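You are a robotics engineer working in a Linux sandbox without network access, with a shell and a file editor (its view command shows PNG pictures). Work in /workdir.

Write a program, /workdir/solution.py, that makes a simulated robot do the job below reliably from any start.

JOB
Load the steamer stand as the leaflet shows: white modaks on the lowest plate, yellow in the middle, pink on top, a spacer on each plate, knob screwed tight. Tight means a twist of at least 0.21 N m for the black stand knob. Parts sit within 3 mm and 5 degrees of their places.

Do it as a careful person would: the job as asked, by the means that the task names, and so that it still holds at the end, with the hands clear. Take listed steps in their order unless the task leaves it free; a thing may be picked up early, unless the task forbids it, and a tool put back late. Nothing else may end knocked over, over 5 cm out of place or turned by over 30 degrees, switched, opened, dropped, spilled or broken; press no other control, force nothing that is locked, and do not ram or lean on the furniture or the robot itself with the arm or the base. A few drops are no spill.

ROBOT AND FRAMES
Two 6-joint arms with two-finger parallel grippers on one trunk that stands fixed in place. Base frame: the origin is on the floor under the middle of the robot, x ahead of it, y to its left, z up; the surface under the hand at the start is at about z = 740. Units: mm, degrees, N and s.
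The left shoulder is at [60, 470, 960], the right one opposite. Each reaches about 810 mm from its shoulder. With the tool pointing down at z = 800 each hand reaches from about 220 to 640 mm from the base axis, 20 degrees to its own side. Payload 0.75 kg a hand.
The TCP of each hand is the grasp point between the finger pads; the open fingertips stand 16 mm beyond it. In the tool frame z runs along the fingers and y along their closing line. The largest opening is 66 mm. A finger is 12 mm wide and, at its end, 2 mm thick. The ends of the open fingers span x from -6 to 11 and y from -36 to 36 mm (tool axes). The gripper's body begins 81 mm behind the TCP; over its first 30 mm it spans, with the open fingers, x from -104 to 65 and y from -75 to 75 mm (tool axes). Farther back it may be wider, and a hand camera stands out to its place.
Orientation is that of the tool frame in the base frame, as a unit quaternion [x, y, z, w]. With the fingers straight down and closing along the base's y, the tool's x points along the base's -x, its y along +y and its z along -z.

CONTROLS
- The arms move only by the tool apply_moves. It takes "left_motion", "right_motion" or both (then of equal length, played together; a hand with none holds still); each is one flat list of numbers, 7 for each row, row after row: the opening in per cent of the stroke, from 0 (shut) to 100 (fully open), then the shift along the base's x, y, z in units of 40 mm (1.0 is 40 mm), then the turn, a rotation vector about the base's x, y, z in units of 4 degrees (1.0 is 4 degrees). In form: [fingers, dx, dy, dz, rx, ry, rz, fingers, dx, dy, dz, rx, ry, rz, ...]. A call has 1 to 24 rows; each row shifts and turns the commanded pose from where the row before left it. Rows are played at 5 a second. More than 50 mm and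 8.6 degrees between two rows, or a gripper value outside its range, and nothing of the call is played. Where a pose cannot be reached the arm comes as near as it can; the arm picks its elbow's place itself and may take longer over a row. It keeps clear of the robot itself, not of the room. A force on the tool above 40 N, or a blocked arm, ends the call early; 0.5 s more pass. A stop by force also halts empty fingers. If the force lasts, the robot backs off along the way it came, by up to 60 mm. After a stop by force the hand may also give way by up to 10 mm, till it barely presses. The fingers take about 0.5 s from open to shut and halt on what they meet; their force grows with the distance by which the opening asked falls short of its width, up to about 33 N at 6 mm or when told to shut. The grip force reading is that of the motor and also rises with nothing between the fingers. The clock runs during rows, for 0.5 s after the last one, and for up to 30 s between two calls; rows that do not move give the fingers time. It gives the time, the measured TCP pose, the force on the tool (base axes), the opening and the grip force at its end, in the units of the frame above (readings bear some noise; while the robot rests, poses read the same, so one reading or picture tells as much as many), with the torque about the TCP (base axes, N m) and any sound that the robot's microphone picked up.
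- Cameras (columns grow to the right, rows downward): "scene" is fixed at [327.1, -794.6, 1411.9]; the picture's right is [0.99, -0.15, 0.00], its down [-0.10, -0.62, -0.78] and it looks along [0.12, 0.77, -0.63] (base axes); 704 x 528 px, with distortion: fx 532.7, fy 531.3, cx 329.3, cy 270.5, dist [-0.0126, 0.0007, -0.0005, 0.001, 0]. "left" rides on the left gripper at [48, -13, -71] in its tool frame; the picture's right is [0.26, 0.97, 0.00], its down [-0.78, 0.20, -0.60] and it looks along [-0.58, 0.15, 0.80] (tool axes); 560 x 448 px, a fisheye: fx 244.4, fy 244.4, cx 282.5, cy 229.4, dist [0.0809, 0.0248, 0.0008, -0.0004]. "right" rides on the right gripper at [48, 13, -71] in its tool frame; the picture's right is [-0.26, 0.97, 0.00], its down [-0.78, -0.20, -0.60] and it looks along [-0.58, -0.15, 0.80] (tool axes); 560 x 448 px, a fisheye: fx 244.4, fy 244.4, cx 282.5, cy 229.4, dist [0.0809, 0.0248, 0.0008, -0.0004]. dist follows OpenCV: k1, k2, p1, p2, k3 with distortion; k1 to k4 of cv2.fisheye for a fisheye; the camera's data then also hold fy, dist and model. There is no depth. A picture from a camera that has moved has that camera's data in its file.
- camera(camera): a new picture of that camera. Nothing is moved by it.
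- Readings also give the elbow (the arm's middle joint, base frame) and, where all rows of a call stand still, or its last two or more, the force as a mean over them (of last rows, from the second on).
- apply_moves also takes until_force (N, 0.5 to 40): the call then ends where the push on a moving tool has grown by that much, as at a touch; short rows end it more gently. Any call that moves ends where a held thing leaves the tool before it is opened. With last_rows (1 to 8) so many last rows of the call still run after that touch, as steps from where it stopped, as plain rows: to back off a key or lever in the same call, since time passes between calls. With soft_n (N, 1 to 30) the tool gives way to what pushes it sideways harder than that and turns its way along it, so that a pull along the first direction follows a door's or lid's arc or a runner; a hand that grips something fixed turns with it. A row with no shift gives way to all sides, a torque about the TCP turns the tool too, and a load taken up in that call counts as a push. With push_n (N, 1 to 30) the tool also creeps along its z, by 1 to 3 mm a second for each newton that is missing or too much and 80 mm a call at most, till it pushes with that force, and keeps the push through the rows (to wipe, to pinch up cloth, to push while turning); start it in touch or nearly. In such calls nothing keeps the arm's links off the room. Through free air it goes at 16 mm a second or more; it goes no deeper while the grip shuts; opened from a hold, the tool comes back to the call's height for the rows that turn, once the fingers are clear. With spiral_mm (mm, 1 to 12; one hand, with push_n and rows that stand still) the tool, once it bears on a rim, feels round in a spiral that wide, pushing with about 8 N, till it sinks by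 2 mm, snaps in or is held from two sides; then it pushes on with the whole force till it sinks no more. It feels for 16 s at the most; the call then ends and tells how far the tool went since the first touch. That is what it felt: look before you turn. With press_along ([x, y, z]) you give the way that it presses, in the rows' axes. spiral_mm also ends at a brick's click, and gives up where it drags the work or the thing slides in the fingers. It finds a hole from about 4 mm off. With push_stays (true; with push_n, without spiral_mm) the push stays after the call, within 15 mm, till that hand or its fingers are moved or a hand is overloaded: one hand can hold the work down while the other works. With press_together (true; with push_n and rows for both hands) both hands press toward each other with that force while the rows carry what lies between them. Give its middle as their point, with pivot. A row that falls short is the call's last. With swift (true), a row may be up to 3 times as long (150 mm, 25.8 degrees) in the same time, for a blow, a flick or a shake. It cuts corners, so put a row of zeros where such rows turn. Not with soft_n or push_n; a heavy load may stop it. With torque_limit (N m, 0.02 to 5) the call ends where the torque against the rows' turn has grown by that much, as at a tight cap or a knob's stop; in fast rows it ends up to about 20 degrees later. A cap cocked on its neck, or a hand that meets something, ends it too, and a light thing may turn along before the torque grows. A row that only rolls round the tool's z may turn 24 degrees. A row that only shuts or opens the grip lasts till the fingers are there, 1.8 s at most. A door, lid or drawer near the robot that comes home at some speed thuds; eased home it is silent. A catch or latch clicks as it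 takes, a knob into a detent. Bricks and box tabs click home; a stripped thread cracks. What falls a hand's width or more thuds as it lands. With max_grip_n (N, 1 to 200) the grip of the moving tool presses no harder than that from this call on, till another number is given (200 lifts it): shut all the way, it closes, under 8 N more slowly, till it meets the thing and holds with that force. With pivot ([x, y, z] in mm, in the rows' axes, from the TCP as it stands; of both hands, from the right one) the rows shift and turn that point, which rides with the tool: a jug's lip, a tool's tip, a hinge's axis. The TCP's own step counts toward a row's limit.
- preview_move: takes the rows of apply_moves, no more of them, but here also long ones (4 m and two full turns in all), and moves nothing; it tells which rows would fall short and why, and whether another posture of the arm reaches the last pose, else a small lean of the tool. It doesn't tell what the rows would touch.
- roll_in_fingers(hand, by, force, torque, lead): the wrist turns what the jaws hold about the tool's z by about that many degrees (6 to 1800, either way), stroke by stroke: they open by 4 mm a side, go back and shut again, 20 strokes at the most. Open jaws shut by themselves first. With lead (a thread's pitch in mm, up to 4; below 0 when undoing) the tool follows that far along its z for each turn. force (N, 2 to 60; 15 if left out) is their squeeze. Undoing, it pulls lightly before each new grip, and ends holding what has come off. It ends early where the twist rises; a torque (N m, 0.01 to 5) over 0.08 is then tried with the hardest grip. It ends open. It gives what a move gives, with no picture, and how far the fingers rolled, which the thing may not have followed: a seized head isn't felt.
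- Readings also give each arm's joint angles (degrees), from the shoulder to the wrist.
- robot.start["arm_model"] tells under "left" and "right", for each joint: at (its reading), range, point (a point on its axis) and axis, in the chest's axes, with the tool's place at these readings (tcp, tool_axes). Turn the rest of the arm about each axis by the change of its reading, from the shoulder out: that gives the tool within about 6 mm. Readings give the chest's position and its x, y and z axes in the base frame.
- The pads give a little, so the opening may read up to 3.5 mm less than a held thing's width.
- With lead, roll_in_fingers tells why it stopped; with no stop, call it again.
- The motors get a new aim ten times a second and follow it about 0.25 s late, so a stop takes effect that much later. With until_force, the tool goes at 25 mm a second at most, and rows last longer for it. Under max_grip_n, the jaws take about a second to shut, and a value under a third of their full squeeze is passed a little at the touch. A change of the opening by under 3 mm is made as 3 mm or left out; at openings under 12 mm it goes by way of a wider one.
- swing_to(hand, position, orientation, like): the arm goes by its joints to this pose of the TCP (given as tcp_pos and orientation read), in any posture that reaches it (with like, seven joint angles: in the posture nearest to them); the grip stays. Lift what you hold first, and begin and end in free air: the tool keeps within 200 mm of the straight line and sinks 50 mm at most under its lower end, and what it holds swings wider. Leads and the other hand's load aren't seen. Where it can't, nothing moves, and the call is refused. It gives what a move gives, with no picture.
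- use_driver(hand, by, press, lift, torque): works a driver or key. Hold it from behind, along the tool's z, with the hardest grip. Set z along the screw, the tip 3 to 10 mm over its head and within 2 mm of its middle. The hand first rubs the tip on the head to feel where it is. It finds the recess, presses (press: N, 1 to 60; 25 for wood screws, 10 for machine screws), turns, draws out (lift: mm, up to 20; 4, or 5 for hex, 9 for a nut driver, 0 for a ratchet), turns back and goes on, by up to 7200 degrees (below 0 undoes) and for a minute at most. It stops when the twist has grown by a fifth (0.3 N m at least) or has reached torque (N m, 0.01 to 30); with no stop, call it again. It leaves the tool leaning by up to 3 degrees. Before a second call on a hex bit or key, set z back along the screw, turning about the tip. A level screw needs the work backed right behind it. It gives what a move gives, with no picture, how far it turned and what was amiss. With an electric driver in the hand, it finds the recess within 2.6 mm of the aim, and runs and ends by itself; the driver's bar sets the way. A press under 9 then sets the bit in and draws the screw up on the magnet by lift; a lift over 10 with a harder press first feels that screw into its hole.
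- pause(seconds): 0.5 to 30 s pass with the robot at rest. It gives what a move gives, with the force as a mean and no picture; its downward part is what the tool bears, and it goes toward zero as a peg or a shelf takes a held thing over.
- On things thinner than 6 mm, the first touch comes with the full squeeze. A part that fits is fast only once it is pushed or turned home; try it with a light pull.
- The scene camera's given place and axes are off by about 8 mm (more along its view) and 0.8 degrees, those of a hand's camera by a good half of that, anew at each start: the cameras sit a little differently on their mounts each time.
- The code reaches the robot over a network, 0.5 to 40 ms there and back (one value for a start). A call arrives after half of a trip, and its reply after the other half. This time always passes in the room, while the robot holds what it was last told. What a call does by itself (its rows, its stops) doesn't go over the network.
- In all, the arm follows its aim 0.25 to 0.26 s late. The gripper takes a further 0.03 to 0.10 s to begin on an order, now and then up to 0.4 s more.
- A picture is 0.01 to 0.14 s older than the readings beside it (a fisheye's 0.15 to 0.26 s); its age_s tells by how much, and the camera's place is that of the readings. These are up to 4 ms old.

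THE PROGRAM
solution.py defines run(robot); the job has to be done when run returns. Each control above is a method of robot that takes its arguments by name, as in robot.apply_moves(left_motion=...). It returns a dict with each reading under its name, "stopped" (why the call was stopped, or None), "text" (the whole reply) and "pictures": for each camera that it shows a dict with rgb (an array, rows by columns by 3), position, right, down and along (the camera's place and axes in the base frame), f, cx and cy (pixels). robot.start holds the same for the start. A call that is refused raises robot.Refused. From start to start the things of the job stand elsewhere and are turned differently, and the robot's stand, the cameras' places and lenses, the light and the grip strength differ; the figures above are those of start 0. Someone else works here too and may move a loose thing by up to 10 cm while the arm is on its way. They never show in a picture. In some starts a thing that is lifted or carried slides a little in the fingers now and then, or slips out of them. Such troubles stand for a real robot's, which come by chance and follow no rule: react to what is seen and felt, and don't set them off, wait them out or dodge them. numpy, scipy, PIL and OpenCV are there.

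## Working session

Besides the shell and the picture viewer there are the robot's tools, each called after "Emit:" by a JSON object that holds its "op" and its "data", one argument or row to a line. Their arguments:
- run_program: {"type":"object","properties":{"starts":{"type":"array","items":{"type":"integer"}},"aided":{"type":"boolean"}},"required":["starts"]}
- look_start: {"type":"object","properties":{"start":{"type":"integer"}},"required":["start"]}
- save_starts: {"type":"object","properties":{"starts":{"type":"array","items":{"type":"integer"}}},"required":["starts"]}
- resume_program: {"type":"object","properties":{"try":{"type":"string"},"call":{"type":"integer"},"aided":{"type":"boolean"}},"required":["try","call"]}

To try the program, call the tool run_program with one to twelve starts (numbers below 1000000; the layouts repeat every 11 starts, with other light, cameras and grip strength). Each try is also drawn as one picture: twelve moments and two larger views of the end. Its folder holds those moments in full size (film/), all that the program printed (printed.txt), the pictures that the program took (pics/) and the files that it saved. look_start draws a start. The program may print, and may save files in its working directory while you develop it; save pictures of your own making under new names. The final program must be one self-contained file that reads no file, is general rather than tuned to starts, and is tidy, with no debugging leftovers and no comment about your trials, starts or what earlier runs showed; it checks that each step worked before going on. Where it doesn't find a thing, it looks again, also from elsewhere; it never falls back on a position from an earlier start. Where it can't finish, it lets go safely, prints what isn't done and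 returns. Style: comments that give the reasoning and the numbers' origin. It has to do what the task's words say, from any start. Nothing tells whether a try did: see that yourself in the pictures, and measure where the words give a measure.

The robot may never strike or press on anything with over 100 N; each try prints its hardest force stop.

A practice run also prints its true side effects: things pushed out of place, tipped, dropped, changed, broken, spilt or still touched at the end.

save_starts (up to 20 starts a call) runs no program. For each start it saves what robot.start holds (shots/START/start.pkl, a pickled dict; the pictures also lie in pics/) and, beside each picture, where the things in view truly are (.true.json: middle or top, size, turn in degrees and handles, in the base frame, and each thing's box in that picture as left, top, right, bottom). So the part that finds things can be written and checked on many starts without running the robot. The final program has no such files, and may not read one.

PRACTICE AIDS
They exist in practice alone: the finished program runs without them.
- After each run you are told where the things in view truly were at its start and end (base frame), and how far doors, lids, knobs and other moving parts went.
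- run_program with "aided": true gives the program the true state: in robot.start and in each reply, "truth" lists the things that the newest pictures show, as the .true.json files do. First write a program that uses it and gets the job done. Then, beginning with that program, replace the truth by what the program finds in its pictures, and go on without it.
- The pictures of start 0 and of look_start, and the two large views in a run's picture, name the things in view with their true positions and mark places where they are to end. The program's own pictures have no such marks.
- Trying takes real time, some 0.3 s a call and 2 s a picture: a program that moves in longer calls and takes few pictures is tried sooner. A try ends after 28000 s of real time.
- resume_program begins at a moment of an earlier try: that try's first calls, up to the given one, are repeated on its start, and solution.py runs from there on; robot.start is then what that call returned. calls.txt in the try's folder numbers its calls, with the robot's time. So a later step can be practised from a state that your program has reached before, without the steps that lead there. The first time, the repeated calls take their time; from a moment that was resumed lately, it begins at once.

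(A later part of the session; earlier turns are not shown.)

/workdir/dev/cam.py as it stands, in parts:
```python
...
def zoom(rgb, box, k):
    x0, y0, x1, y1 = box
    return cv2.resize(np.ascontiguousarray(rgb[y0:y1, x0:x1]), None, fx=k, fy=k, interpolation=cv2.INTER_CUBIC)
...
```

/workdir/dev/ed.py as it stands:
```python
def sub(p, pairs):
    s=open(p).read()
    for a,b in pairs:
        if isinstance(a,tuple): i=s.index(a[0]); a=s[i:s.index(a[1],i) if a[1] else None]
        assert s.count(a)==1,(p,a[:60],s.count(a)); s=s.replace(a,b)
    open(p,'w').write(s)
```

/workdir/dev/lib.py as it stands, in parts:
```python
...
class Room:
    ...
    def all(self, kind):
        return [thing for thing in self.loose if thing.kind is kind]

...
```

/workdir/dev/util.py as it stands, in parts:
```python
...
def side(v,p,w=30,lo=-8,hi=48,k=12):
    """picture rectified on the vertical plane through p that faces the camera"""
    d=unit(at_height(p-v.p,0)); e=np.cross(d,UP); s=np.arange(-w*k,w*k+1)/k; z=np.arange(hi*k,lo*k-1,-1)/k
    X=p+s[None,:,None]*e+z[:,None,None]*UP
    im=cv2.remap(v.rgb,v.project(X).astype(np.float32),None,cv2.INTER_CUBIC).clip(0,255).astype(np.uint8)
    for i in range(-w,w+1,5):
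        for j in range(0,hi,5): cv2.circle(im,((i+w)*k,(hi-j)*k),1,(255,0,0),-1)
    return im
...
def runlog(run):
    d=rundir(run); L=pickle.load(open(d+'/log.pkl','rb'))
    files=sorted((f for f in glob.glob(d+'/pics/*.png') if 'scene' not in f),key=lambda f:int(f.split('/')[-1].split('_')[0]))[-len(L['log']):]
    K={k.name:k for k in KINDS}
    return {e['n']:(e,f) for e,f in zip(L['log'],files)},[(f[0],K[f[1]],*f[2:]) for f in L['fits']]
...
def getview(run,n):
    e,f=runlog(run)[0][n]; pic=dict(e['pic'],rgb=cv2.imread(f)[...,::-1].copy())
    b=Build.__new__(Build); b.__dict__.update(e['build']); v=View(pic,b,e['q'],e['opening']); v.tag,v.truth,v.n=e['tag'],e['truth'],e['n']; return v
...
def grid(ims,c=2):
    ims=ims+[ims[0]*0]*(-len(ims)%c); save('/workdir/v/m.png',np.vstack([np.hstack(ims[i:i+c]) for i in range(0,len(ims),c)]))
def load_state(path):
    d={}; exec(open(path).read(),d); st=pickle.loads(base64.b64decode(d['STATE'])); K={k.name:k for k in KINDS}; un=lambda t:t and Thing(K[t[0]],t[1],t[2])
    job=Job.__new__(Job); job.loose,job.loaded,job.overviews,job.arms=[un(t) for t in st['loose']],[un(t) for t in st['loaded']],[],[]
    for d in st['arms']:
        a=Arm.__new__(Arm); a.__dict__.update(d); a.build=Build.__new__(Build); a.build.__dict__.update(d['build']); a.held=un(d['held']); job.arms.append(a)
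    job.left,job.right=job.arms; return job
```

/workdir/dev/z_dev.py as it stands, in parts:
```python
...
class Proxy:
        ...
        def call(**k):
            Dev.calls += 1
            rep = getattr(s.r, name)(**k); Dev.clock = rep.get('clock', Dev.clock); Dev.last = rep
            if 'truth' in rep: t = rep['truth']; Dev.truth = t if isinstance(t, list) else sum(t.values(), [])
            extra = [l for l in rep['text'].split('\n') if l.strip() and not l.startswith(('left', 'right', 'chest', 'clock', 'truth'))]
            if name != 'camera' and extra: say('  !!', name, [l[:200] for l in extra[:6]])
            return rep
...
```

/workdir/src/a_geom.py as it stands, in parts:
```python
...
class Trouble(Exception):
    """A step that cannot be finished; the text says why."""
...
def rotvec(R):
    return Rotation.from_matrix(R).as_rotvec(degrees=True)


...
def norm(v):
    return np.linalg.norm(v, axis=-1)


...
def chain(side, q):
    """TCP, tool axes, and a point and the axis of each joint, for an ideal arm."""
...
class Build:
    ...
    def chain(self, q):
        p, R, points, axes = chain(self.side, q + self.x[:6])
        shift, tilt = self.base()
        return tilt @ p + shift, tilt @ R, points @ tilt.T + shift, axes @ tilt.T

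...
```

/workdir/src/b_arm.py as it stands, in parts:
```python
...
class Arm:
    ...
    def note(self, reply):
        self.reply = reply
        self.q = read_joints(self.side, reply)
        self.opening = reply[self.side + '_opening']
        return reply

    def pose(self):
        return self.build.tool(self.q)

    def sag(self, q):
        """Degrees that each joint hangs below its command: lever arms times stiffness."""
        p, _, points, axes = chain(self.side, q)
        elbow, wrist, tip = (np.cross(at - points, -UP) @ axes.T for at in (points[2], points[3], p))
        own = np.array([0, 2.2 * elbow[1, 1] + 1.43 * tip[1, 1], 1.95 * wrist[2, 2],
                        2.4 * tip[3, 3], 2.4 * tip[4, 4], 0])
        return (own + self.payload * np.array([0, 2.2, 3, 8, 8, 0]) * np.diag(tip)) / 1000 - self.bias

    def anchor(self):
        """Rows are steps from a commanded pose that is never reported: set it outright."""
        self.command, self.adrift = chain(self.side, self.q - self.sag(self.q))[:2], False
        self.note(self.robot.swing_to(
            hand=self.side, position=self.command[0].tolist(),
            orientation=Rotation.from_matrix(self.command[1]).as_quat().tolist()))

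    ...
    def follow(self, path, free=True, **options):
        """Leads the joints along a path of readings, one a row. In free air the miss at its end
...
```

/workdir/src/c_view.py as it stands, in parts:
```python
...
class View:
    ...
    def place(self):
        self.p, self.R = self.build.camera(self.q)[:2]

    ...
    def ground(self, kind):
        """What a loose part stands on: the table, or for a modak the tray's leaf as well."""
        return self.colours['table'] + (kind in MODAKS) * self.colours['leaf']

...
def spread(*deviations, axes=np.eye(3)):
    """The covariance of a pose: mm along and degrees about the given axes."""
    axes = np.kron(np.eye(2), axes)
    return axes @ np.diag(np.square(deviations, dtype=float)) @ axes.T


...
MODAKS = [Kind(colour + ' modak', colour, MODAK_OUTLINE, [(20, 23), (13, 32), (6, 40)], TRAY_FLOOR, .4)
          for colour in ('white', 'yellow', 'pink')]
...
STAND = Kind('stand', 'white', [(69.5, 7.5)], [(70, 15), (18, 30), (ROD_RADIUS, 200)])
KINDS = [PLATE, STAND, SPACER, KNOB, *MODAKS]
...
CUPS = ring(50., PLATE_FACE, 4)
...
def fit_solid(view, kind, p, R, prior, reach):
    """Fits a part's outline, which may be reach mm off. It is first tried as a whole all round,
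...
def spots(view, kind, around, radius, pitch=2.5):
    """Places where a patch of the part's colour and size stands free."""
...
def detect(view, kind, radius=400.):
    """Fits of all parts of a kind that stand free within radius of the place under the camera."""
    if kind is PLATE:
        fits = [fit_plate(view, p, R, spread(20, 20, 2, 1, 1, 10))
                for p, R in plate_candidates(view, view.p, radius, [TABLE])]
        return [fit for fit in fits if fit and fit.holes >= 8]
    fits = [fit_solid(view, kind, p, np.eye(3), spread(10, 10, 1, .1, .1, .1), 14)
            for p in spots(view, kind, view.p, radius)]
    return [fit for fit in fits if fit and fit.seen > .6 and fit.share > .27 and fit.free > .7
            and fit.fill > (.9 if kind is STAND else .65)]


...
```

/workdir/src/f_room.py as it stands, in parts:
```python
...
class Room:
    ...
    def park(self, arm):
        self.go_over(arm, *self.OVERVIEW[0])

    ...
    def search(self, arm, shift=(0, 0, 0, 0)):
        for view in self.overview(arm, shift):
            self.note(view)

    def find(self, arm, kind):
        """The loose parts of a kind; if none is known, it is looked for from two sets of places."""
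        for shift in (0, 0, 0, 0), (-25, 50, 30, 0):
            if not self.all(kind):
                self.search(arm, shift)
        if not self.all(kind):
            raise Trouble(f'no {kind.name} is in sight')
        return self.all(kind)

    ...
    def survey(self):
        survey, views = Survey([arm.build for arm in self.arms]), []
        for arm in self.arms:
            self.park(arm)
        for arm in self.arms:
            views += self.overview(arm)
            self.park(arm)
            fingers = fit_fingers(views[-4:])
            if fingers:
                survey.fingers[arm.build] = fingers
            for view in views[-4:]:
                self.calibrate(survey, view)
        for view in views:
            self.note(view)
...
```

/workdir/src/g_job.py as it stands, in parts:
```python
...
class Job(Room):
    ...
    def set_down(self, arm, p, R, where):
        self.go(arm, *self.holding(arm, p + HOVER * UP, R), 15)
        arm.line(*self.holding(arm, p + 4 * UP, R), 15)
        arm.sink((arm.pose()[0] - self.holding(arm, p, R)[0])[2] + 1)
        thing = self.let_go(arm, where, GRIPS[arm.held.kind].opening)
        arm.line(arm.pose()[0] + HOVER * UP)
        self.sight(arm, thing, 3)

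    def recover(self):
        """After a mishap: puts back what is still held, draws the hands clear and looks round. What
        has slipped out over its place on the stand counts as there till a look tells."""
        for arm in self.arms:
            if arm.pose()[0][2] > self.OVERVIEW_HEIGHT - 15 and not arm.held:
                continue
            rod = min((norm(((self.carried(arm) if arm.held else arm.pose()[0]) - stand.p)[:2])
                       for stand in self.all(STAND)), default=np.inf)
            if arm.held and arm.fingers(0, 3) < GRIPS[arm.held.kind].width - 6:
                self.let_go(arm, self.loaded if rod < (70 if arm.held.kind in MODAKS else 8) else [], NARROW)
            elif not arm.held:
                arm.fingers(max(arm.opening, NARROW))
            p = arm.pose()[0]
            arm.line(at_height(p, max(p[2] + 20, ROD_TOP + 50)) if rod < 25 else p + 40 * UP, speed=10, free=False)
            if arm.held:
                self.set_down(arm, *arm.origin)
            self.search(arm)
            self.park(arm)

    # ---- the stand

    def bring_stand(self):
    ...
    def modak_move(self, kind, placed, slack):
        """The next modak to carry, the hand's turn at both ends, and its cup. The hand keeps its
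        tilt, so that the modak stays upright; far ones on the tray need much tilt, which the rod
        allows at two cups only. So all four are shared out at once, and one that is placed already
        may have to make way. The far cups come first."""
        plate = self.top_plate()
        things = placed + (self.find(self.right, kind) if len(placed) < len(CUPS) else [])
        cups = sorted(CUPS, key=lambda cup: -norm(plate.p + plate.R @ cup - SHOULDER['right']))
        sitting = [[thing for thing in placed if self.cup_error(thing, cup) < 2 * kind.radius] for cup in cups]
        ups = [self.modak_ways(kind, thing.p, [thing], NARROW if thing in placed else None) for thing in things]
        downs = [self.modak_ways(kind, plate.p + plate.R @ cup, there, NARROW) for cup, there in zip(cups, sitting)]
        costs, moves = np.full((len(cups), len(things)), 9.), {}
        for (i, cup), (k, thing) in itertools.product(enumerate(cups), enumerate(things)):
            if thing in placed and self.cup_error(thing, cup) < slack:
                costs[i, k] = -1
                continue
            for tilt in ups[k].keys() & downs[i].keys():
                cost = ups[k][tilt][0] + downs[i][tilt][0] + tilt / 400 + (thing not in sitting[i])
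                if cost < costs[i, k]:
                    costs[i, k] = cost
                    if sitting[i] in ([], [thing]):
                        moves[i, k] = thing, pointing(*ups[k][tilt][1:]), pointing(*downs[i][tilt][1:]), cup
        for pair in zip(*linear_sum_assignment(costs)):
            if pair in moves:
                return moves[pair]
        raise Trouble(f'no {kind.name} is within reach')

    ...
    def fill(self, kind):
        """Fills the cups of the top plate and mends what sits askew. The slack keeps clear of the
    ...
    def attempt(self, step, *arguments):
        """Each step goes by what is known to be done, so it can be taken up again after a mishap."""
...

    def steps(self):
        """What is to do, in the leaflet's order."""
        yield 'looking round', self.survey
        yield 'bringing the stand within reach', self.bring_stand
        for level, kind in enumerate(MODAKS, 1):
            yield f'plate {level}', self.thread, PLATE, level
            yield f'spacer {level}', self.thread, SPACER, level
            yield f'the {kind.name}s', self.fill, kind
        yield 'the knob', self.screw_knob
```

```bash
cd /workdir && cat dev/z_dev.py dev/e9.py dev/util.py dev/t44.py dev/ed.py
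```

```text
# ================================================================= development only
import pickle, base64, sys, time, traceback, zlib
np.set_printoptions(precision=1, suppress=True, linewidth=220)
class Dev:
    moves = []
    log, calls, clock, truth, gauge, job, fits = [], 0, 0, [], None, None, []
class Proxy:
    def __init__(s, r): s.r, s.start, s.Refused = r, r.start, r.Refused
    def __getattr__(s, name):
        def call(**k):
            Dev.calls += 1
            rep = getattr(s.r, name)(**k); Dev.clock = rep.get('clock', Dev.clock); Dev.last = rep
            if 'truth' in rep: t = rep['truth']; Dev.truth = t if isinstance(t, list) else sum(t.values(), [])
            extra = [l for l in rep['text'].split('\n') if l.strip() and not l.startswith(('left', 'right', 'chest', 'clock', 'truth'))]
            if name != 'camera' and extra: say('  !!', name, [l[:200] for l in extra[:6]])
            return rep
        return call
TRACE = open('trace.txt', 'w')
def say(*a): print(f'[{Dev.calls} {Dev.clock:.0f}s]', *a, file=TRACE, flush=True)
def caller(n=2):
    f = sys._getframe(n); out = []
    while f and len(out) < 2:
        if f.f_code.co_name not in ('wrapped', '<listcomp>', 'refit_'): out.append(f.f_code.co_name)
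        f = f.f_back
    return '<'.join(out)
def true_near(kind, p):
    if Dev.gauge is None or not Dev.truth: return ''
    w = 'foot' if kind is STAND else kind.name
    T = [(rz(Dev.gauge[0]) @ np.array(t['centre'], float) + Dev.gauge[1] - UP * t['size'][2] / 2, t) for t in Dev.truth if w in t['name']]
    if not T: return ''
    c, t = min(T, key=lambda ct: norm(ct[0] - p)); return f'| est-true {p - c} tilt {t.get("tilt")}'
_look = Arm.look
def look(s):
    v = _look(s); v.n = Dev.calls; pic = dict(Dev.last['pictures'][s.side]); pic['rgb'] = None
    Dev.log.append(dict(n=v.n, tag=caller(), side=s.side, pic=pic, q=s.q.copy(), opening=s.opening, build=dict(s.build.__dict__, x=s.build.x.copy()), truth=Dev.truth)); return v
Arm.look = look
_refit = refit
def refit_(view, kind, p, R, prior, reach, *a):
    f = _refit(view, kind, p, R, prior, reach, *a); Dev.fits.append((view.n, kind.name, p, R, prior, reach, caller()))
    if not f: say('  ', caller(), kind.name, 'NO FIT', p, true_near(kind, p)); return f
    q, Q = f.pose(); d = np.r_[q - p, rotvec(Q @ R.T)]
    say('  ', caller(), kind.name, q, 'lean %.1f' % lean(Q), 'd', d, f'holes {f.holes}' if kind is PLATE else f'seen {f.seen:.2f} share {f.share:.2f} fill {f.fill:.2f}', *(['hold', f.in_tool()[0]] if 'hold' in caller() else []), true_near(kind, q)); return f
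refit = refit_
_settle = Arm.settle
def settle(s, p, R, tolerance=(.7, 1.5, 1., 2.), point=np.zeros(3), tries=8):
    n = Dev.calls; ok = _settle(s, p, R, tolerance, point, tries); say('   settle', ok, Dev.calls - n, s.miss(p, R, point)); return ok
Arm.settle = settle
_sink = Arm.sink
def sink(s, d, *a):
    z = s.pose()[0]; _sink(s, d, *a); say('   sink %.1f' % d, *a, s.pose()[0] - z, 'F', s.reply[s.side + '_contact_force'])
Arm.sink = sink
_roll = Arm.roll
def roll(s, to, pace, *a, **k):
    r = _roll(s, to, pace, *a, **k); say('   roll %.0f' % to, '%.1f' % s.q[5], s.pose()[0], 'M', s.reply['left_moment'][2], s.opening); return r
Arm.roll = roll
_follow = Arm.follow
def follow(s, path, free=True, **k):
    q0, bias = s.q.copy(), s.bias.copy(); _follow(s, path, free, **k); Dev.moves.append((Dev.calls, s.side, caller(), free, q0, np.array(path[-2:]), len(path), s.q.copy(), bias, s.payload))
Arm.follow = follow
_fingers = Arm.fingers
def fingers(s, width, *a, **k):
    w = _fingers(s, width, *a, **k)
    if width < 34: say('   shut', w, s.reply[s.side + '_gripper_force'], 'q', s.q.round())
    return w
Arm.fingers = fingers
_sight_rod = sight_rod
def sight_rod(view, p, low, *a):
    r = _sight_rod(view, p, low, *a); say('   rod', None if r is None else '%.2f at %.0f' % (r[1] - r[0] @ p[:2], bearing(r[0]))); return r
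def true_cup(thing):
    try:
        W = lambda t: rz(Dev.gauge[0]) @ np.array(t['centre'], float) + Dev.gauge[1]
        m = min((t for t in Dev.truth if 'modak' in t['name']), key=lambda t: norm(W(t) - thing.p - 20 * UP)); P = min((t for t in Dev.truth if 'plate' in t['name']), key=lambda t: norm(W(t) - thing.p))
        d = (np.array(m['centre'], float) - P['centre']) @ rz(bearing(Dev.job.top_plate().R[:, 0]) + wrap(P['yaw'] + 45 - bearing(Dev.job.top_plate().R[:, 0]), 90)); d = d - [0, 0, 10]
        return f"TRUE {min(d - CUPS, key=norm)} tilt {m['tilt']}"
    except Exception as e: return ''
def traced(name):
    f = getattr(Job, name)
    def wrapped(s, *a, **k):
        say(name, *[getattr(x, 'name', None) or getattr(x, 'side', None) or (f'{x.kind.name} {x.p}' if isinstance(x, Thing) else ('h%.0f t%.0f' % (bearing(np.cross(x[:, 1], UP)), 180 - lean(x)) if np.shape(x) == (3, 3) else '')) for x in a])
        r = f(s, *a, **k)
        if isinstance(r, (np.ndarray, float)): say(' ->', name, r)
        if name in ('carry_modak', 'check_modak'): P = s.top_plate(); say(' -> placed', min((a[0].p - P.p) @ P.R - CUPS, key=norm), a[0].checked, true_cup(a[0]))
        return r
    setattr(Job, name, wrapped)
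for name in 'bring_stand thread fill carry_modak take set_aside locate_rod search set_knob tighten knob_height recover check_modak'.split():
    if hasattr(Job, name): traced(name)
def show_map(job):
    for kind in KINDS: say('map', kind.name, len(job.all(kind)), *[t.p[:2].round() for t in job.all(kind)])
def set_gauge(job, truth):
    M = np.array([t.p[:2] for t in job.all(PLATE)]); P = [t['centre'] for t in truth if 'plate' in t['name']]
    if len(M) < 2 or not P: return
    T = np.array([min(P, key=lambda c: norm(m - c[:2]))[:2] for m in M], float); a, b = T - T.mean(0), M - M.mean(0)
    ang = np.degrees(np.arctan2((a[:, 0] * b[:, 1] - a[:, 1] * b[:, 0]).sum(), (a * b).sum())); Dev.gauge = (ang, np.r_[M.mean(0), 0] - rz(ang) @ np.r_[T.mean(0), 0]); say('gauge %.2f' % ang, Dev.gauge[1])
def checkpoint(job, step):
    pack = lambda t: t and (t.kind.name, t.p, t.R)
    st = dict(step=step, calls=Dev.calls, gauge=Dev.gauge, loose=[pack(t) for t in job.loose], loaded=[pack(t) for t in job.loaded],
              arms=[dict({k: v for k, v in a.__dict__.items() if k not in ('robot', 'reply', 'build', 'held', 'origin')}, build=a.build.__dict__, held=pack(a.held)) for a in job.arms])
    open(f'state_{step}.py', 'w').write('STATE = %r\n' % base64.b64encode(pickle.dumps(st))); say('CHECKPOINT', step)
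def restore(robot, text):
    st = pickle.loads(base64.b64decode(text)); K = {k.name: k for k in KINDS}; un = lambda t: t and Thing(K[t[0]], t[1], t[2])
    job = Job.__new__(Job); job.robot = robot; job.loose, job.loaded, job.overviews, job.arms = [un(t) for t in st['loose']], [un(t) for t in st['loaded']], [], []
    Dev.calls, Dev.gauge = st['calls'], st['gauge']; rep = robot.start if 'left_opening' in robot.start and 'left_joint angles' in robot.start else robot.pause(seconds=.5)
    for d in st['arms']:
        a = Arm.__new__(Arm); a.__dict__.update(d); a.robot = robot; a.build = Build.__new__(Build); a.build.__dict__.update(d['build']); a.held = un(d['held']); a.adrift = d.get('adrift', False); a.note(rep); job.arms.append(a)
    job.left, job.right = job.arms; return job, st['step']
def dev_save(): pickle.dump(dict(log=Dev.log, fits=Dev.fits, moves=Dev.moves), open('log.pkl', 'wb'))
def run(robot):
    robot = Proxy(robot); job, first = restore(robot, STATE) if robot.start['clock'] > 1 else (Job(robot), 0); Dev.job = job
    def logged(step):
        def f(*a):
            try: return step(*a)
            except Trouble as e: say('TROUBLE', e); print(Dev.calls, str(e)[:70]); robot.camera(camera='scene'); raise
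        return f
    job.recover = logged(job.recover)
    try:
        for k, (name, step, *a) in list(enumerate(job.steps()))[first:LAST]:
            S = job.attempt(logged(step), *a)
            if k == 0:
                show_map(job); set_gauge(job, sum((e['truth'] for e in Dev.log), []))
                say('chi', np.percentile([f.chi for L in S.views.values() for m, f in L], [50, 75, 90, 100]), len(S.marks), [a.build in S.fingers for a in job.arms])
            checkpoint(job, k + 1)
    except Exception: traceback.print_exc(file=TRACE); print('FAILED', traceback.format_exc().split('\n')[-2]); robot.camera(camera='scene')
    finally: dev_save(); TRACE.flush()
LAST = 99
import pickle, sys, base64, json, time
sys.path.insert(0,'/workdir/dev')
from lib import *
from cam import zoom, dots, save
np.set_printoptions(precision=2, suppress=True, linewidth=200)
def views(run, n):
    start=pickle.load(open(f'/workdir/shots/{n}/start.pkl','rb')); out=[]
    for tag,h,rep,q,op,x in pickle.load(open(f'/workdir/runs/{run}/log.pkl','rb')):
        if h=='scene': continue
        b=Build(h,start); b.x=x; v=View(rep['pictures'][h],b,q,op); v.tag=tag; t=rep.get('truth',[]); v.truth=t if isinstance(t,list) else sum(t.values(),[]); out.append(v)
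    return out
def side(v,p,w=30,lo=-8,hi=48,k=12):
    """picture rectified on the vertical plane through p that faces the camera"""
    d=unit(at_height(p-v.p,0)); e=np.cross(d,UP); s=np.arange(-w*k,w*k+1)/k; z=np.arange(hi*k,lo*k-1,-1)/k
    X=p+s[None,:,None]*e+z[:,None,None]*UP
    im=cv2.remap(v.rgb,v.project(X).astype(np.float32),None,cv2.INTER_CUBIC).clip(0,255).astype(np.uint8)
    for i in range(-w,w+1,5):
        for j in range(0,hi,5): cv2.circle(im,((i+w)*k,(hi-j)*k),1,(255,0,0),-1)
    return im
import glob
def rundir(run): return glob.glob(f'/workdir/runs/{run}*')[0]
@functools.lru_cache(None)
def runlog(run):
    d=rundir(run); L=pickle.load(open(d+'/log.pkl','rb'))
    files=sorted((f for f in glob.glob(d+'/pics/*.png') if 'scene' not in f),key=lambda f:int(f.split('/')[-1].split('_')[0]))[-len(L['log']):]
    K={k.name:k for k in KINDS}
    return {e['n']:(e,f) for e,f in zip(L['log'],files)},[(f[0],K[f[1]],*f[2:]) for f in L['fits']]
@functools.lru_cache(6)
def getview(run,n):
    e,f=runlog(run)[0][n]; pic=dict(e['pic'],rgb=cv2.imread(f)[...,::-1].copy())
    b=Build.__new__(Build); b.__dict__.update(e['build']); v=View(pic,b,e['q'],e['opening']); v.tag,v.truth,v.n=e['tag'],e['truth'],e['n']; return v
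def overlay(v,kind,p,R,col=(255,0,0),im=None,k=1.5):
    box=(0,0,560,448)
    if im is None: im=zoom(v.rgb.astype(np.uint8),box,k)
    if kind is PLATE: X=np.vstack([HOLES,np.repeat(CUPS,36,0)+CUP_RIM*UP+CUP_RADIUS*np.tile(ring(1,0,36),(4,1))])@R.T+p
    else: X=silhouette(v,kind,p,R)[0]@R.T+p
    dots(im,v.project(X[v.shows(X)]),box,k,col,1.2); return im
def grid(ims,c=2):
    ims=ims+[ims[0]*0]*(-len(ims)%c); save('/workdir/v/m.png',np.vstack([np.hstack(ims[i:i+c]) for i in range(0,len(ims),c)]))
def load_state(path):
    d={}; exec(open(path).read(),d); st=pickle.loads(base64.b64decode(d['STATE'])); K={k.name:k for k in KINDS}; un=lambda t:t and Thing(K[t[0]],t[1],t[2])
    job=Job.__new__(Job); job.loose,job.loaded,job.overviews,job.arms=[un(t) for t in st['loose']],[un(t) for t in st['loaded']],[],[]
    for d in st['arms']:
        a=Arm.__new__(Arm); a.__dict__.update(d); a.build=Build.__new__(Build); a.build.__dict__.update(d['build']); a.held=un(d['held']); job.arms.append(a)
    job.left,job.right=job.arms; return job
from util import *
for s in 0,1,2,3,4,7:
    job=load_state(f'/workdir/runs/021_start{s}/state_5.py'); arm=job.right; out=[]; t0=time.time()
    for level,kind in enumerate(MODAKS):
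        plate=job.top_plate(); out.append('|')
        for _ in range(8):
            placed=[t for t in job.loaded if t.kind is kind]
            if len(placed)==4: break
            try: t,up,R,cup=job.modak_move(kind,placed,1.9)
            except Trouble as e: out.append(str(e)); break
            out.append(('*' if t in placed else '')+'%.0f'%(180-lean(up)))
            if t in job.loose: job.loose.remove(t); job.loaded.append(t)
            t.p=plate.p+plate.R@cup
        job.loaded+=[Thing(PLATE,plate.p+52*UP,plate.R),Thing(SPACER,plate.p+72*UP)]
    print(s,*out,'%.0fs'%(time.time()-t0))
def sub(p, pairs):
    s=open(p).read()
    for a,b in pairs:
        if isinstance(a,tuple): i=s.index(a[0]); a=s[i:s.index(a[1],i) if a[1] else None]
        assert s.count(a)==1,(p,a[:60],s.count(a)); s=s.replace(a,b)
    open(p,'w').write(s)
```

```bash
cd /workdir && for s in 0 1 2 3 4 7; do echo == $s; grep -h "map " runs/021_start$s/trace.txt | cut -c1-200 | awk '{print $3,$4,$5,$6}' | tr '\n' ';'; echo; done; cd dev; python3 -c "
from util import *
for n in 1,2,3,4,5:
    job=load_state(f'/workdir/runs/021_start3/state_{n}.py')
    print(n,[(k.name,len(job.all(k))) for k in KINDS],[t.kind.name for t in job.loaded])
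"
```

```text
== 0
map plate 3 [611.;map stand 1 [549.;map spacer 3 [499.;map knob 1 [524.;map white modak 4;map yellow modak 4;map pink modak 4;
== 1
map plate 3 [666.;map stand 1 [;map spacer 3 [468.;map knob 1 [513.;map white modak 4;map yellow modak 4;map pink modak 4;
== 2
map plate 3 [762.;map stand 1 [450.;map spacer 3 [526.;map knob 1 [346.;map white modak 4;map yellow modak 4;map pink modak 4;
== 3
map plate 3 [626.;map stand 1 [602.;map spacer 3 [413.;map knob 1 [490.;map white modak 4;map yellow modak 3;map pink modak 4;
== 4
map plate 3 [751.;map stand 1 [527.;map spacer 3 [478.;map knob 1 [476.;map white modak 4;map yellow modak 3;map pink modak 4;
== 7
map plate 3 [743.;map stand 1 [535.;map spacer 3 [342.;map knob 1 [384.;map white modak 5;map yellow modak 4;map pink modak 4;
1 [('plate', 3), ('stand', 1), ('spacer', 3), ('knob', 1), ('white modak', 4), ('yellow modak', 3), ('pink modak', 4)] []
2 [('plate', 3), ('stand', 1), ('spacer', 3), ('knob', 1), ('white modak', 4), ('yellow modak', 3), ('pink modak', 4)] []
3 [('plate', 2), ('stand', 1), ('spacer', 3), ('knob', 1), ('white modak', 4), ('yellow modak', 3), ('pink modak', 4)] ['plate']
4 [('plate', 2), ('stand', 1), ('spacer', 2), ('knob', 1), ('white modak', 4), ('yellow modak', 3), ('pink modak', 4)] ['plate', 'spacer']
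5 [('plate', 2), ('stand', 1), ('spacer', 2), ('knob', 1), ('white modak', 4), ('yellow modak', 3), ('pink modak', 4)] ['plate', 'spacer']
```

```bash
cd /workdir && grep -h "map " runs/021_start{3,4,7}/trace.txt | grep modak | cut -c1-200; cat > dev/t45.py <<'E'
from util import *
import sys
for s in sys.argv[1:]:
    run=f'021_start{s}'; L,F=runlog(run); job=load_state(f'/workdir/runs/{run}/state_1.py')
    ns=[n for n in L if n<=int(open(f'/workdir/runs/{run}/trace.txt').read().split('CHECKPOINT 1')[0].split('\n')[-1][1:].split()[0])]
    T={}
    for n in ns:
        for t in L[n][0]['truth']: T[t['name']]=t
    print(s,[(t['name'],np.round(t['centre'][:2])) for t in T.values() if 'yellow' in t['name'] or (s=='7' and 'white' in t['name'])])
    for n in ns:
        v=getview(run,n); v.build.x=(job.left if v.build.side=='left' else job.right).build.x; v.place()
        if v.build.side=='left' and s!='7': continue
        for kind in MODAKS[1:2] if s!='7' else MODAKS[:1]:
            for p in spots(v,kind,v.p,400):
                f=fit_solid(v,kind,p,np.eye(3),spread(10,10,1,.1,.1,.1),14)
                print(n,v.build.side[0],p[:2].round(),'d%.0f'%norm((p-v.p)[:2]),None if not f else (f.pose()[0][:2].round(),'seen %.2f share %.2f free %.2f fill %.2f'%(f.seen,f.share,f.free,f.fill), 'OK' if f.seen>.6 and f.share>.27 and f.free>.7 and f.fill>.65 else ''))
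E
cd dev; python3 t45.py 3
```

```text
[55 150s] map white modak 4 [ 482. -433.] [ 664. -295.] [ 438. -296.] [ 644. -226.]
[55 150s] map yellow modak 3 [ 552. -410.] [ 574. -250.] [ 598. -318.]
[55 150s] map pink modak 4 [ 459. -366.] [ 620. -387.] [ 530. -341.] [ 505. -274.]
[56 150s] map white modak 4 [ 481. -386.] [ 696. -314.] [ 695. -242.] [ 480. -244.]
[56 150s] map yellow modak 3 [ 553. -386.] [ 622. -242.] [ 622. -313.]
[56 150s] map pink modak 4 [ 551. -313.] [ 478. -313.] [ 622. -384.] [ 552. -241.]
[56 149s] map white modak 5 [ 351. -285.] [ 822. -223.] [ 369. -142.] [ 577. -241.] [ 585. -169.]
[56 149s] map yellow modak 4 [ 566. -311.] [ 504. -231.] [ 423. -294.] [ 511. -159.]
[56 149s] map pink modak 4 [ 495. -303.] [ 432. -222.] [ 360. -213.] [ 439. -150.]
3 [('yellow modak', array([ 562., -258.]))]
15 r [ 547. -410.] d273 (array([ 551., -410.]), 'seen 1.00 share 0.86 free 0.93 fill 1.00', 'OK')
15 r [ 590. -320.] d323 (array([ 595., -318.]), 'seen 1.00 share 0.75 free 0.99 fill 1.00', 'OK')
15 r [ 567. -252.] d323 (array([ 571., -250.]), 'seen 1.00 share 0.70 free 0.97 fill 1.00', 'OK')
17 r [ 569. -254.] d170 (array([ 572., -251.]), 'seen 1.00 share 0.81 free 1.00 fill 1.00', 'OK')
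17 r [ 592. -322.] d148 (array([ 596., -319.]), 'seen 1.00 share 0.70 free 1.00 fill 1.00', 'OK')
17 r [ 684. -364.] d228 (array([ 687., -363.]), 'seen 1.00 share 0.83 free 0.69 fill 1.00', '')
17 r [ 549. -409.] d97 (array([ 551., -410.]), 'seen 1.00 share 0.70 free 0.92 fill 1.00', 'OK')
19 r [ 593. -315.] d216 (array([ 595., -317.]), 'seen 1.00 share 0.75 free 1.00 fill 1.00', 'OK')
19 r [ 570. -247.] d154 (array([ 571., -249.]), 'seen 1.00 share 0.86 free 1.00 fill 1.00', 'OK')
19 r [ 683. -357.] d310 (array([ 687., -363.]), 'seen 1.00 share 0.70 free 0.62 fill 1.00', '')
21 r [ 569. -247.] d302 (array([ 574., -250.]), 'seen 1.00 share 0.78 free 1.00 fill 1.00', 'OK')
21 r [ 592. -315.] d354 (array([ 597., -317.]), 'seen 1.00 share 0.66 free 1.00 fill 1.00', 'OK')
42 r [274. 175.] d185 (array([281., 175.]), 'seen 1.00 share 0.12 free 0.96 fill 0.37', '')
47 r [507. 333.] d293 None
50 r [278. 174.] d264 (array([287., 176.]), 'seen 1.00 share 0.17 free 0.92 fill 0.31', '')
```

```bash
cd /workdir/dev && python3 t45.py 4 | head -30; python3 t45.py 7 | grep -v None | awk '$0 ~ /8[12][0-9]\./'; python3 -c "
from util import *
ims=[]
for run,n in (('021_start3',17),('021_start7',17)):
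    v=getview(run,n); ims.append(zoom(v.rgb.astype(np.uint8),(0,0,560,448),1.4)); g=v.ground(MODAKS[0]).clip(0,1); ims.append(zoom((np.dstack([g,g,g])*255).astype(np.uint8),(0,0,560,448),1.4))
grid(ims)"
```

```text
4 [('yellow modak', array([ 627., -245.]))]
15 r [ 547. -389.] d273 (array([ 551., -387.]), 'seen 1.00 share 0.78 free 0.93 fill 1.00', 'OK')
15 r [ 617. -316.] d352 (array([ 623., -316.]), 'seen 1.00 share 0.81 free 0.95 fill 1.00', 'OK')
15 r [ 617. -246.] d375 (array([ 623., -245.]), 'seen 1.00 share 0.84 free 0.83 fill 1.00', 'OK')
17 r [ 622. -316.] d181 (array([ 624., -314.]), 'seen 1.00 share 0.84 free 1.00 fill 1.00', 'OK')
17 r [ 622. -246.] d221 (array([ 624., -242.]), 'seen 1.00 share 0.78 free 0.90 fill 1.00', 'OK')
17 r [ 694. -386.] d235 (array([ 696., -386.]), 'seen 1.00 share 0.73 free 0.67 fill 0.99', '')
17 r [ 552. -386.] d93 (array([ 553., -386.]), 'seen 1.00 share 0.58 free 0.96 fill 1.00', 'OK')
19 r [ 620. -242.] d175 (array([ 623., -242.]), 'seen 1.00 share 0.67 free 1.00 fill 1.00', 'OK')
19 r [ 620. -312.] d211 (array([ 623., -314.]), 'seen 1.00 share 0.73 free 1.00 fill 1.00', 'OK')
19 r [ 692. -382.] d312 (array([ 696., -386.]), 'seen 1.00 share 0.69 free 0.56 fill 1.00', '')
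21 r [ 545. -380.] d338 (array([ 550., -384.]), 'seen 0.58 share 0.65 free 0.98 fill 1.00', '')
21 r [ 615. -240.] d327 (array([ 621., -242.]), 'seen 1.00 share 0.89 free 1.00 fill 1.00', 'OK')
21 r [ 615. -310.] d353 (array([ 621., -313.]), 'seen 1.00 share 0.72 free 1.00 fill 1.00', 'OK')
43 r [424. 243.] d244 None
48 r [424. 246.] d175 None
10 l [810. 163.] d358 (array([828., 168.]), 'seen 0.64 share 0.46 free 0.32 fill 1.00', '')
17 r [ 808. -235.] d384 (array([ 820., -230.]), 'seen 0.69 share 0.43 free 0.52 fill 0.99', '')
19 r [ 808. -213.] d352 (array([ 822., -222.]), 'seen 0.63 share 0.55 free 0.71 fill 0.99', 'OK')
19 r [ 803. -135.] d347 (array([ 823., -136.]), 'seen 0.63 share 0.45 free 0.36 fill 0.83', '')
```

View /workdir/v/m.png

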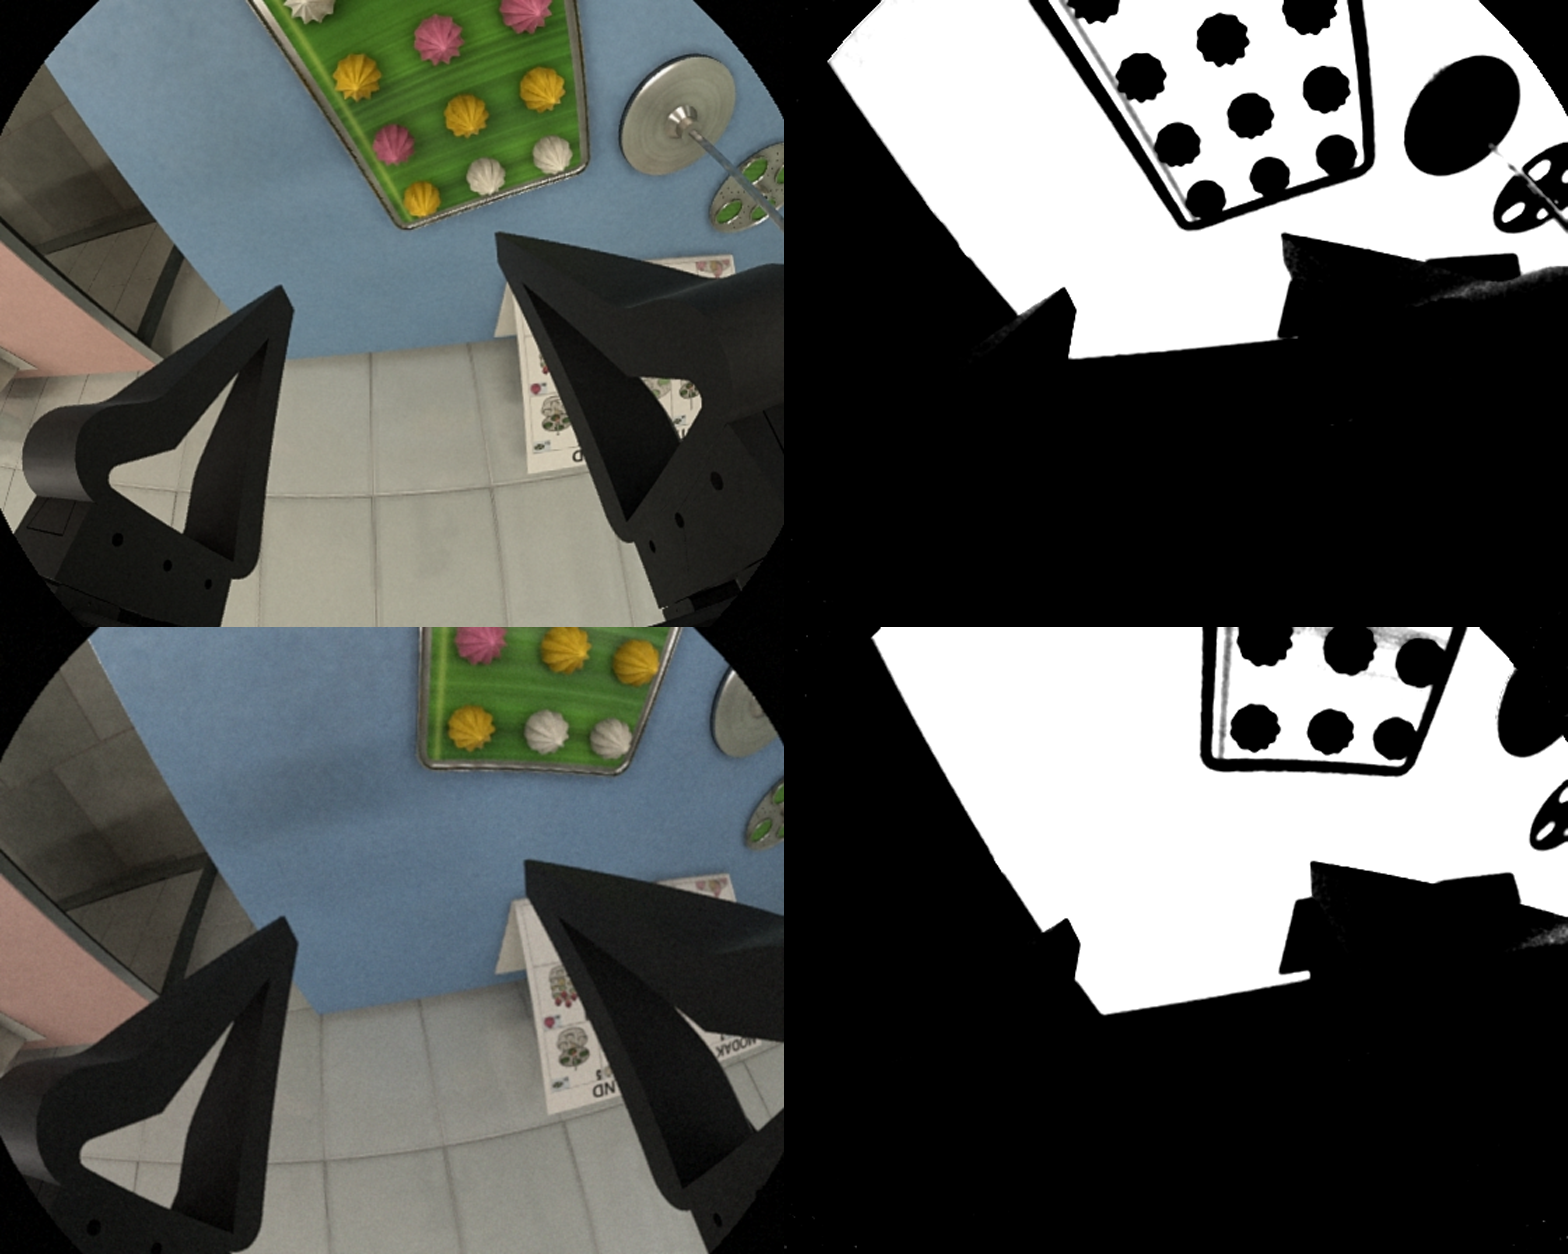

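```bash
cd /workdir/dev && cat > t46.py <<'E'
from util import *
rows=[]
for s in 0,1,2,3,4,7:
    run=f'021_start{s}'; L,F=runlog(run); job=load_state(f'/workdir/runs/{run}/state_1.py')
    ns=[n for n in L if n<=int(open(f'/workdir/runs/{run}/trace.txt').read().split('CHECKPOINT 1')[0].split('\n')[-1][1:].split()[0])]
    for n in ns:
        v=getview(run,n); v.build.x=(job.left if v.build.side=='left' else job.right).build.x; v.place()
        for kind in KINDS[1:]:
            for p in spots(v,kind,v.p,400):
                f=fit_solid(v,kind,p,np.eye(3),spread(10,10,1,.1,.1,.1),14)
                if f:
                    q=f.pose()[0]; true=any(norm((t.p-q)[:2])<10 for t in job.all(kind) if t.p[0]<800) or (kind is MODAKS[1] and s in(3,4) and norm(q[:2]-[692,-375])<20)
                    rows.append((s,n,kind.name,true,q,f.seen,f.share,f.free,f.fill,norm((q-v.p)[:2])))
pickle.dump(rows,open('/tmp/det.pkl','wb'))
for k in KINDS[1:]:
    R=[r for r in rows if r[2]==k.name]; T=np.array([r[5:9] for r in R if r[3]])
    print(k.name,len(T),'true p5',np.percentile(T,5,axis=0),'p25',np.percentile(T,25,axis=0))
    for r in sorted((r for r in R if not r[3]),key=lambda r:-min(r[5],r[6]+.3,r[7]+.1,r[8]))[:5]: print('   false',r[0],r[1],r[4][:2].round(),np.array(r[5:]))
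E
time python3 t46.py
```

```text
stand 63 true p5 [0.45 0.65 0.6  0.93] p25 [0.6  0.73 0.91 0.97]
   false 1 26 [656.  94.] [  0.94   0.55   0.78   0.8  372.75]
   false 7 21 [432. 203.] [  0.67   0.37   0.68   0.71 367.57]
   false 0 21 [445. 152.] [  0.72   0.37   0.59   0.69 329.3 ]
   false 1 33 [655. 101.] [  0.66   0.4    0.56   0.73 283.36]
   false 0 28 [674. 144.] [  0.66   0.4    0.55   0.69 277.26]
spacer 159 true p5 [0.48 0.39 0.82 0.73] p25 [1.   0.6  1.   0.79]
   false 4 45 [427. 271.] [  1.     0.42   0.83   0.79 321.45]
   false 3 44 [413. 283.] [  1.     0.55   0.98   0.7  358.06]
   false 1 46 [379. 259.] [  1.     0.56   1.     0.69 372.44]
   false 1 46 [470. 243.] [  1.     0.39   0.81   0.81 355.04]
   false 1 46 [526. 266.] [  1.     0.39   0.82   0.8  387.6 ]
knob 55 true p5 [0.45 0.66 0.74 0.97] p25 [0.74 0.75 0.99 0.98]
   false 7 45 [383. 346.] [  1.     0.81   0.99   0.99 345.73]
   false 7 45 [385. 324.] [  1.     0.31   0.78   0.86 324.53]
   false 7 45 [168. 300.] [  1.     0.19   0.4    0.66 381.73]
   false 0 52 [ 289. -209.] [  0.42   0.33   0.66   1.   344.89]
   false 2 15 [ 210. -709.] [  0.41   0.38   0.53   0.77 312.86]
white modak 71 true p5 [0.49 0.6  0.73 0.99] p25 [1.   0.7  0.78 1.  ]
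   false 7 48 [667. 162.] [  1.     0.66   0.75   0.93 386.38]
   false 0 31 [606. 402.] [  1.     0.69   0.74   0.89 381.87]
   false 1 24 [670. 300.] [  1.     0.48   0.71   0.82 347.91]
   false 3 31 [659. 177.] [  0.81   0.56   0.67   0.89 322.03]
   false 0 46 [665.  79.] [  1.     0.58   0.67   0.89 362.86]
yellow modak 80 true p5 [0.58 0.56 0.66 0.98] p25 [1.   0.66 0.9  1.  ]
   false 0 52 [ 480. -218.] [  1.     0.14   0.6    0.46 351.73]
   false 4 24 [475. 319.] [  1.     0.14   1.     0.46 206.49]
   false 4 26 [422. 249.] [ 1.    0.14  0.97  0.39 84.38]
   false 4 31 [418. 247.] [  1.     0.12   0.96   0.38 177.27]
   false 3 42 [281. 175.] [  1.     0.12   0.96   0.37 182.58]
pink modak 67 true p5 [0.55 0.57 0.77 0.98] p25 [1.   0.63 0.94 0.99]
real	0m42.154s
user	0m41.266s
sys	0m0.827s
```

```bash
cd /workdir && cat > /tmp/e.py <<'E'
import sys; sys.path.insert(0,'dev')
from ed import sub
sub('src/c_view.py',[("""    return [fit for fit in fits if fit and fit.seen > .6 and fit.share > .27 and fit.free > .7
            and fit.fill > (.9 if kind is STAND else .65)]
""","""    # The least seen, share, free and fill. The tray's rim may border on half of a modak.
    least = (.7, .5, .5, .95) if kind in MODAKS else (.6, .27, .7, .9 if kind is STAND else .65)
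    return [fit for fit in fits if fit and np.all(np.array([fit.seen, fit.share, fit.free, fit.fill]) > least)]
""")])
sub('src/f_room.py',[("""    def find(self, arm, kind):
        \"\"\"The loose parts of a kind; if none is known, it is looked for from two sets of places.\"\"\"
        for shift in (0, 0, 0, 0), (-25, 50, 30, 0):
            if not self.all(kind):
""","""    def find(self, arm, kind, wanted=1):
        \"\"\"The loose parts of a kind; if too few are known, it looks from two sets of places.\"\"\"
        for shift in (0, 0, 0, 0), (-25, 50, 30, 0):
            if len(self.all(kind)) < wanted:
""")])
sub('src/g_job.py',[("""        things = placed + (self.find(self.right, kind) if len(placed) < len(CUPS) else [])
""","""        wanted = len(CUPS) - len(placed)
        things = placed + (self.find(self.right, kind, wanted) if wanted else [])
""")])
sub('src/b_arm.py',[(("    def anchor(self):","    def follow("),'''    def call(self, control, **arguments):
        try:
            return self.note(control(**arguments))
        except self.robot.Refused as refusal:
            self.adrift = True
            raise Trouble(f'a move of the {self.side} arm was refused: {refusal}') from None

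    def anchor(self):
        """Rows are steps from a commanded pose that is never reported: set it outright."""
        p, R = chain(self.side, self.q - self.sag(self.q))[:2]
        self.call(self.robot.swing_to, hand=self.side, position=p.tolist(),
                  orientation=Rotation.from_matrix(R).as_quat().tolist())
        self.command, self.adrift = (p, R), False

    def play(self, commands, **options):
        """Sends joint commands as rows; gives the reason if the robot stopped them."""
        for first in range(0, len(commands), 24):
            rows, last = [], self.command
            for q in commands[first:first + 24]:
                p, R = chain(self.side, q)[:2]
                rows += [self.grip, *((p - last[0]) / 40), *(rotvec(R @ last[1].T) / 4)]
                last = p, R
            options[self.side + '_motion'] = [float(v) for v in rows]
            stopped = self.call(self.robot.apply_moves, **options)['stopped']
            if stopped:
                self.command, self.adrift = chain(self.side, self.q)[:2], True
                return stopped
            self.command = last
        return None

''')])
E
python3 /tmp/e.py; grep -n "grips" src/*.py; cat > src/h_run.py <<'E'


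def run(robot):
    job = Job(robot)
    steps = list(job.steps())
    for done, (name, step, *arguments) in enumerate(steps):
        try:
            job.attempt(step, *arguments)
        except Trouble as trouble:
            job.give_up()
            print(f'Stopped at {name}: {trouble}.')
            print('Not done:', ', '.join(left[0] for left in steps[done:]))
            return
    print('The stand is loaded and its knob is tight.')
E
cat > /tmp/e.py <<'E'
import sys; sys.path.insert(0,'dev')
from ed import sub
sub('src/g_job.py',[("""    def steps(self):
""","""    def give_up(self):
        \"\"\"Leaves the hands empty and clear, as far as that can be done without dropping anything.\"\"\"
        for _ in range(3):
            try:
                return self.recover()
            except Trouble as trouble:
                print(f'While letting go: {trouble}.')

    def steps(self):
"""),
("""        for arm in self.arms:
            if arm.pose()[0][2] > self.OVERVIEW_HEIGHT - 15 and not arm.held:
                continue
            rod""","""        busy = [arm for arm in self.arms if arm.held or arm.pose()[0][2] < self.OVERVIEW_HEIGHT - 15]
        for arm in busy:
            rod"""),
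("""                self.set_down(arm, *arm.origin)
            self.search(arm)
            self.park(arm)
""","""                self.set_down(arm, *arm.origin)
            self.park(arm)
        for arm in busy or self.arms:
            self.search(arm)
            self.park(arm)
""")])
E
python3 /tmp/e.py; ./build.sh dev/z_dev.py dev/e9.py; cd dev; sed -i 's/for s in 0,1,2,3,4,7/for s in 7,/' t44.py; timeout 300 python3 t44.py
```

```text
src/g_job.py:52:        """The hub grips best on its flats, which lie every 30 degrees from between the cups."""
7 | 40 0 10 0 | 40 30 10 10 | 20 10 10 10 9s
```

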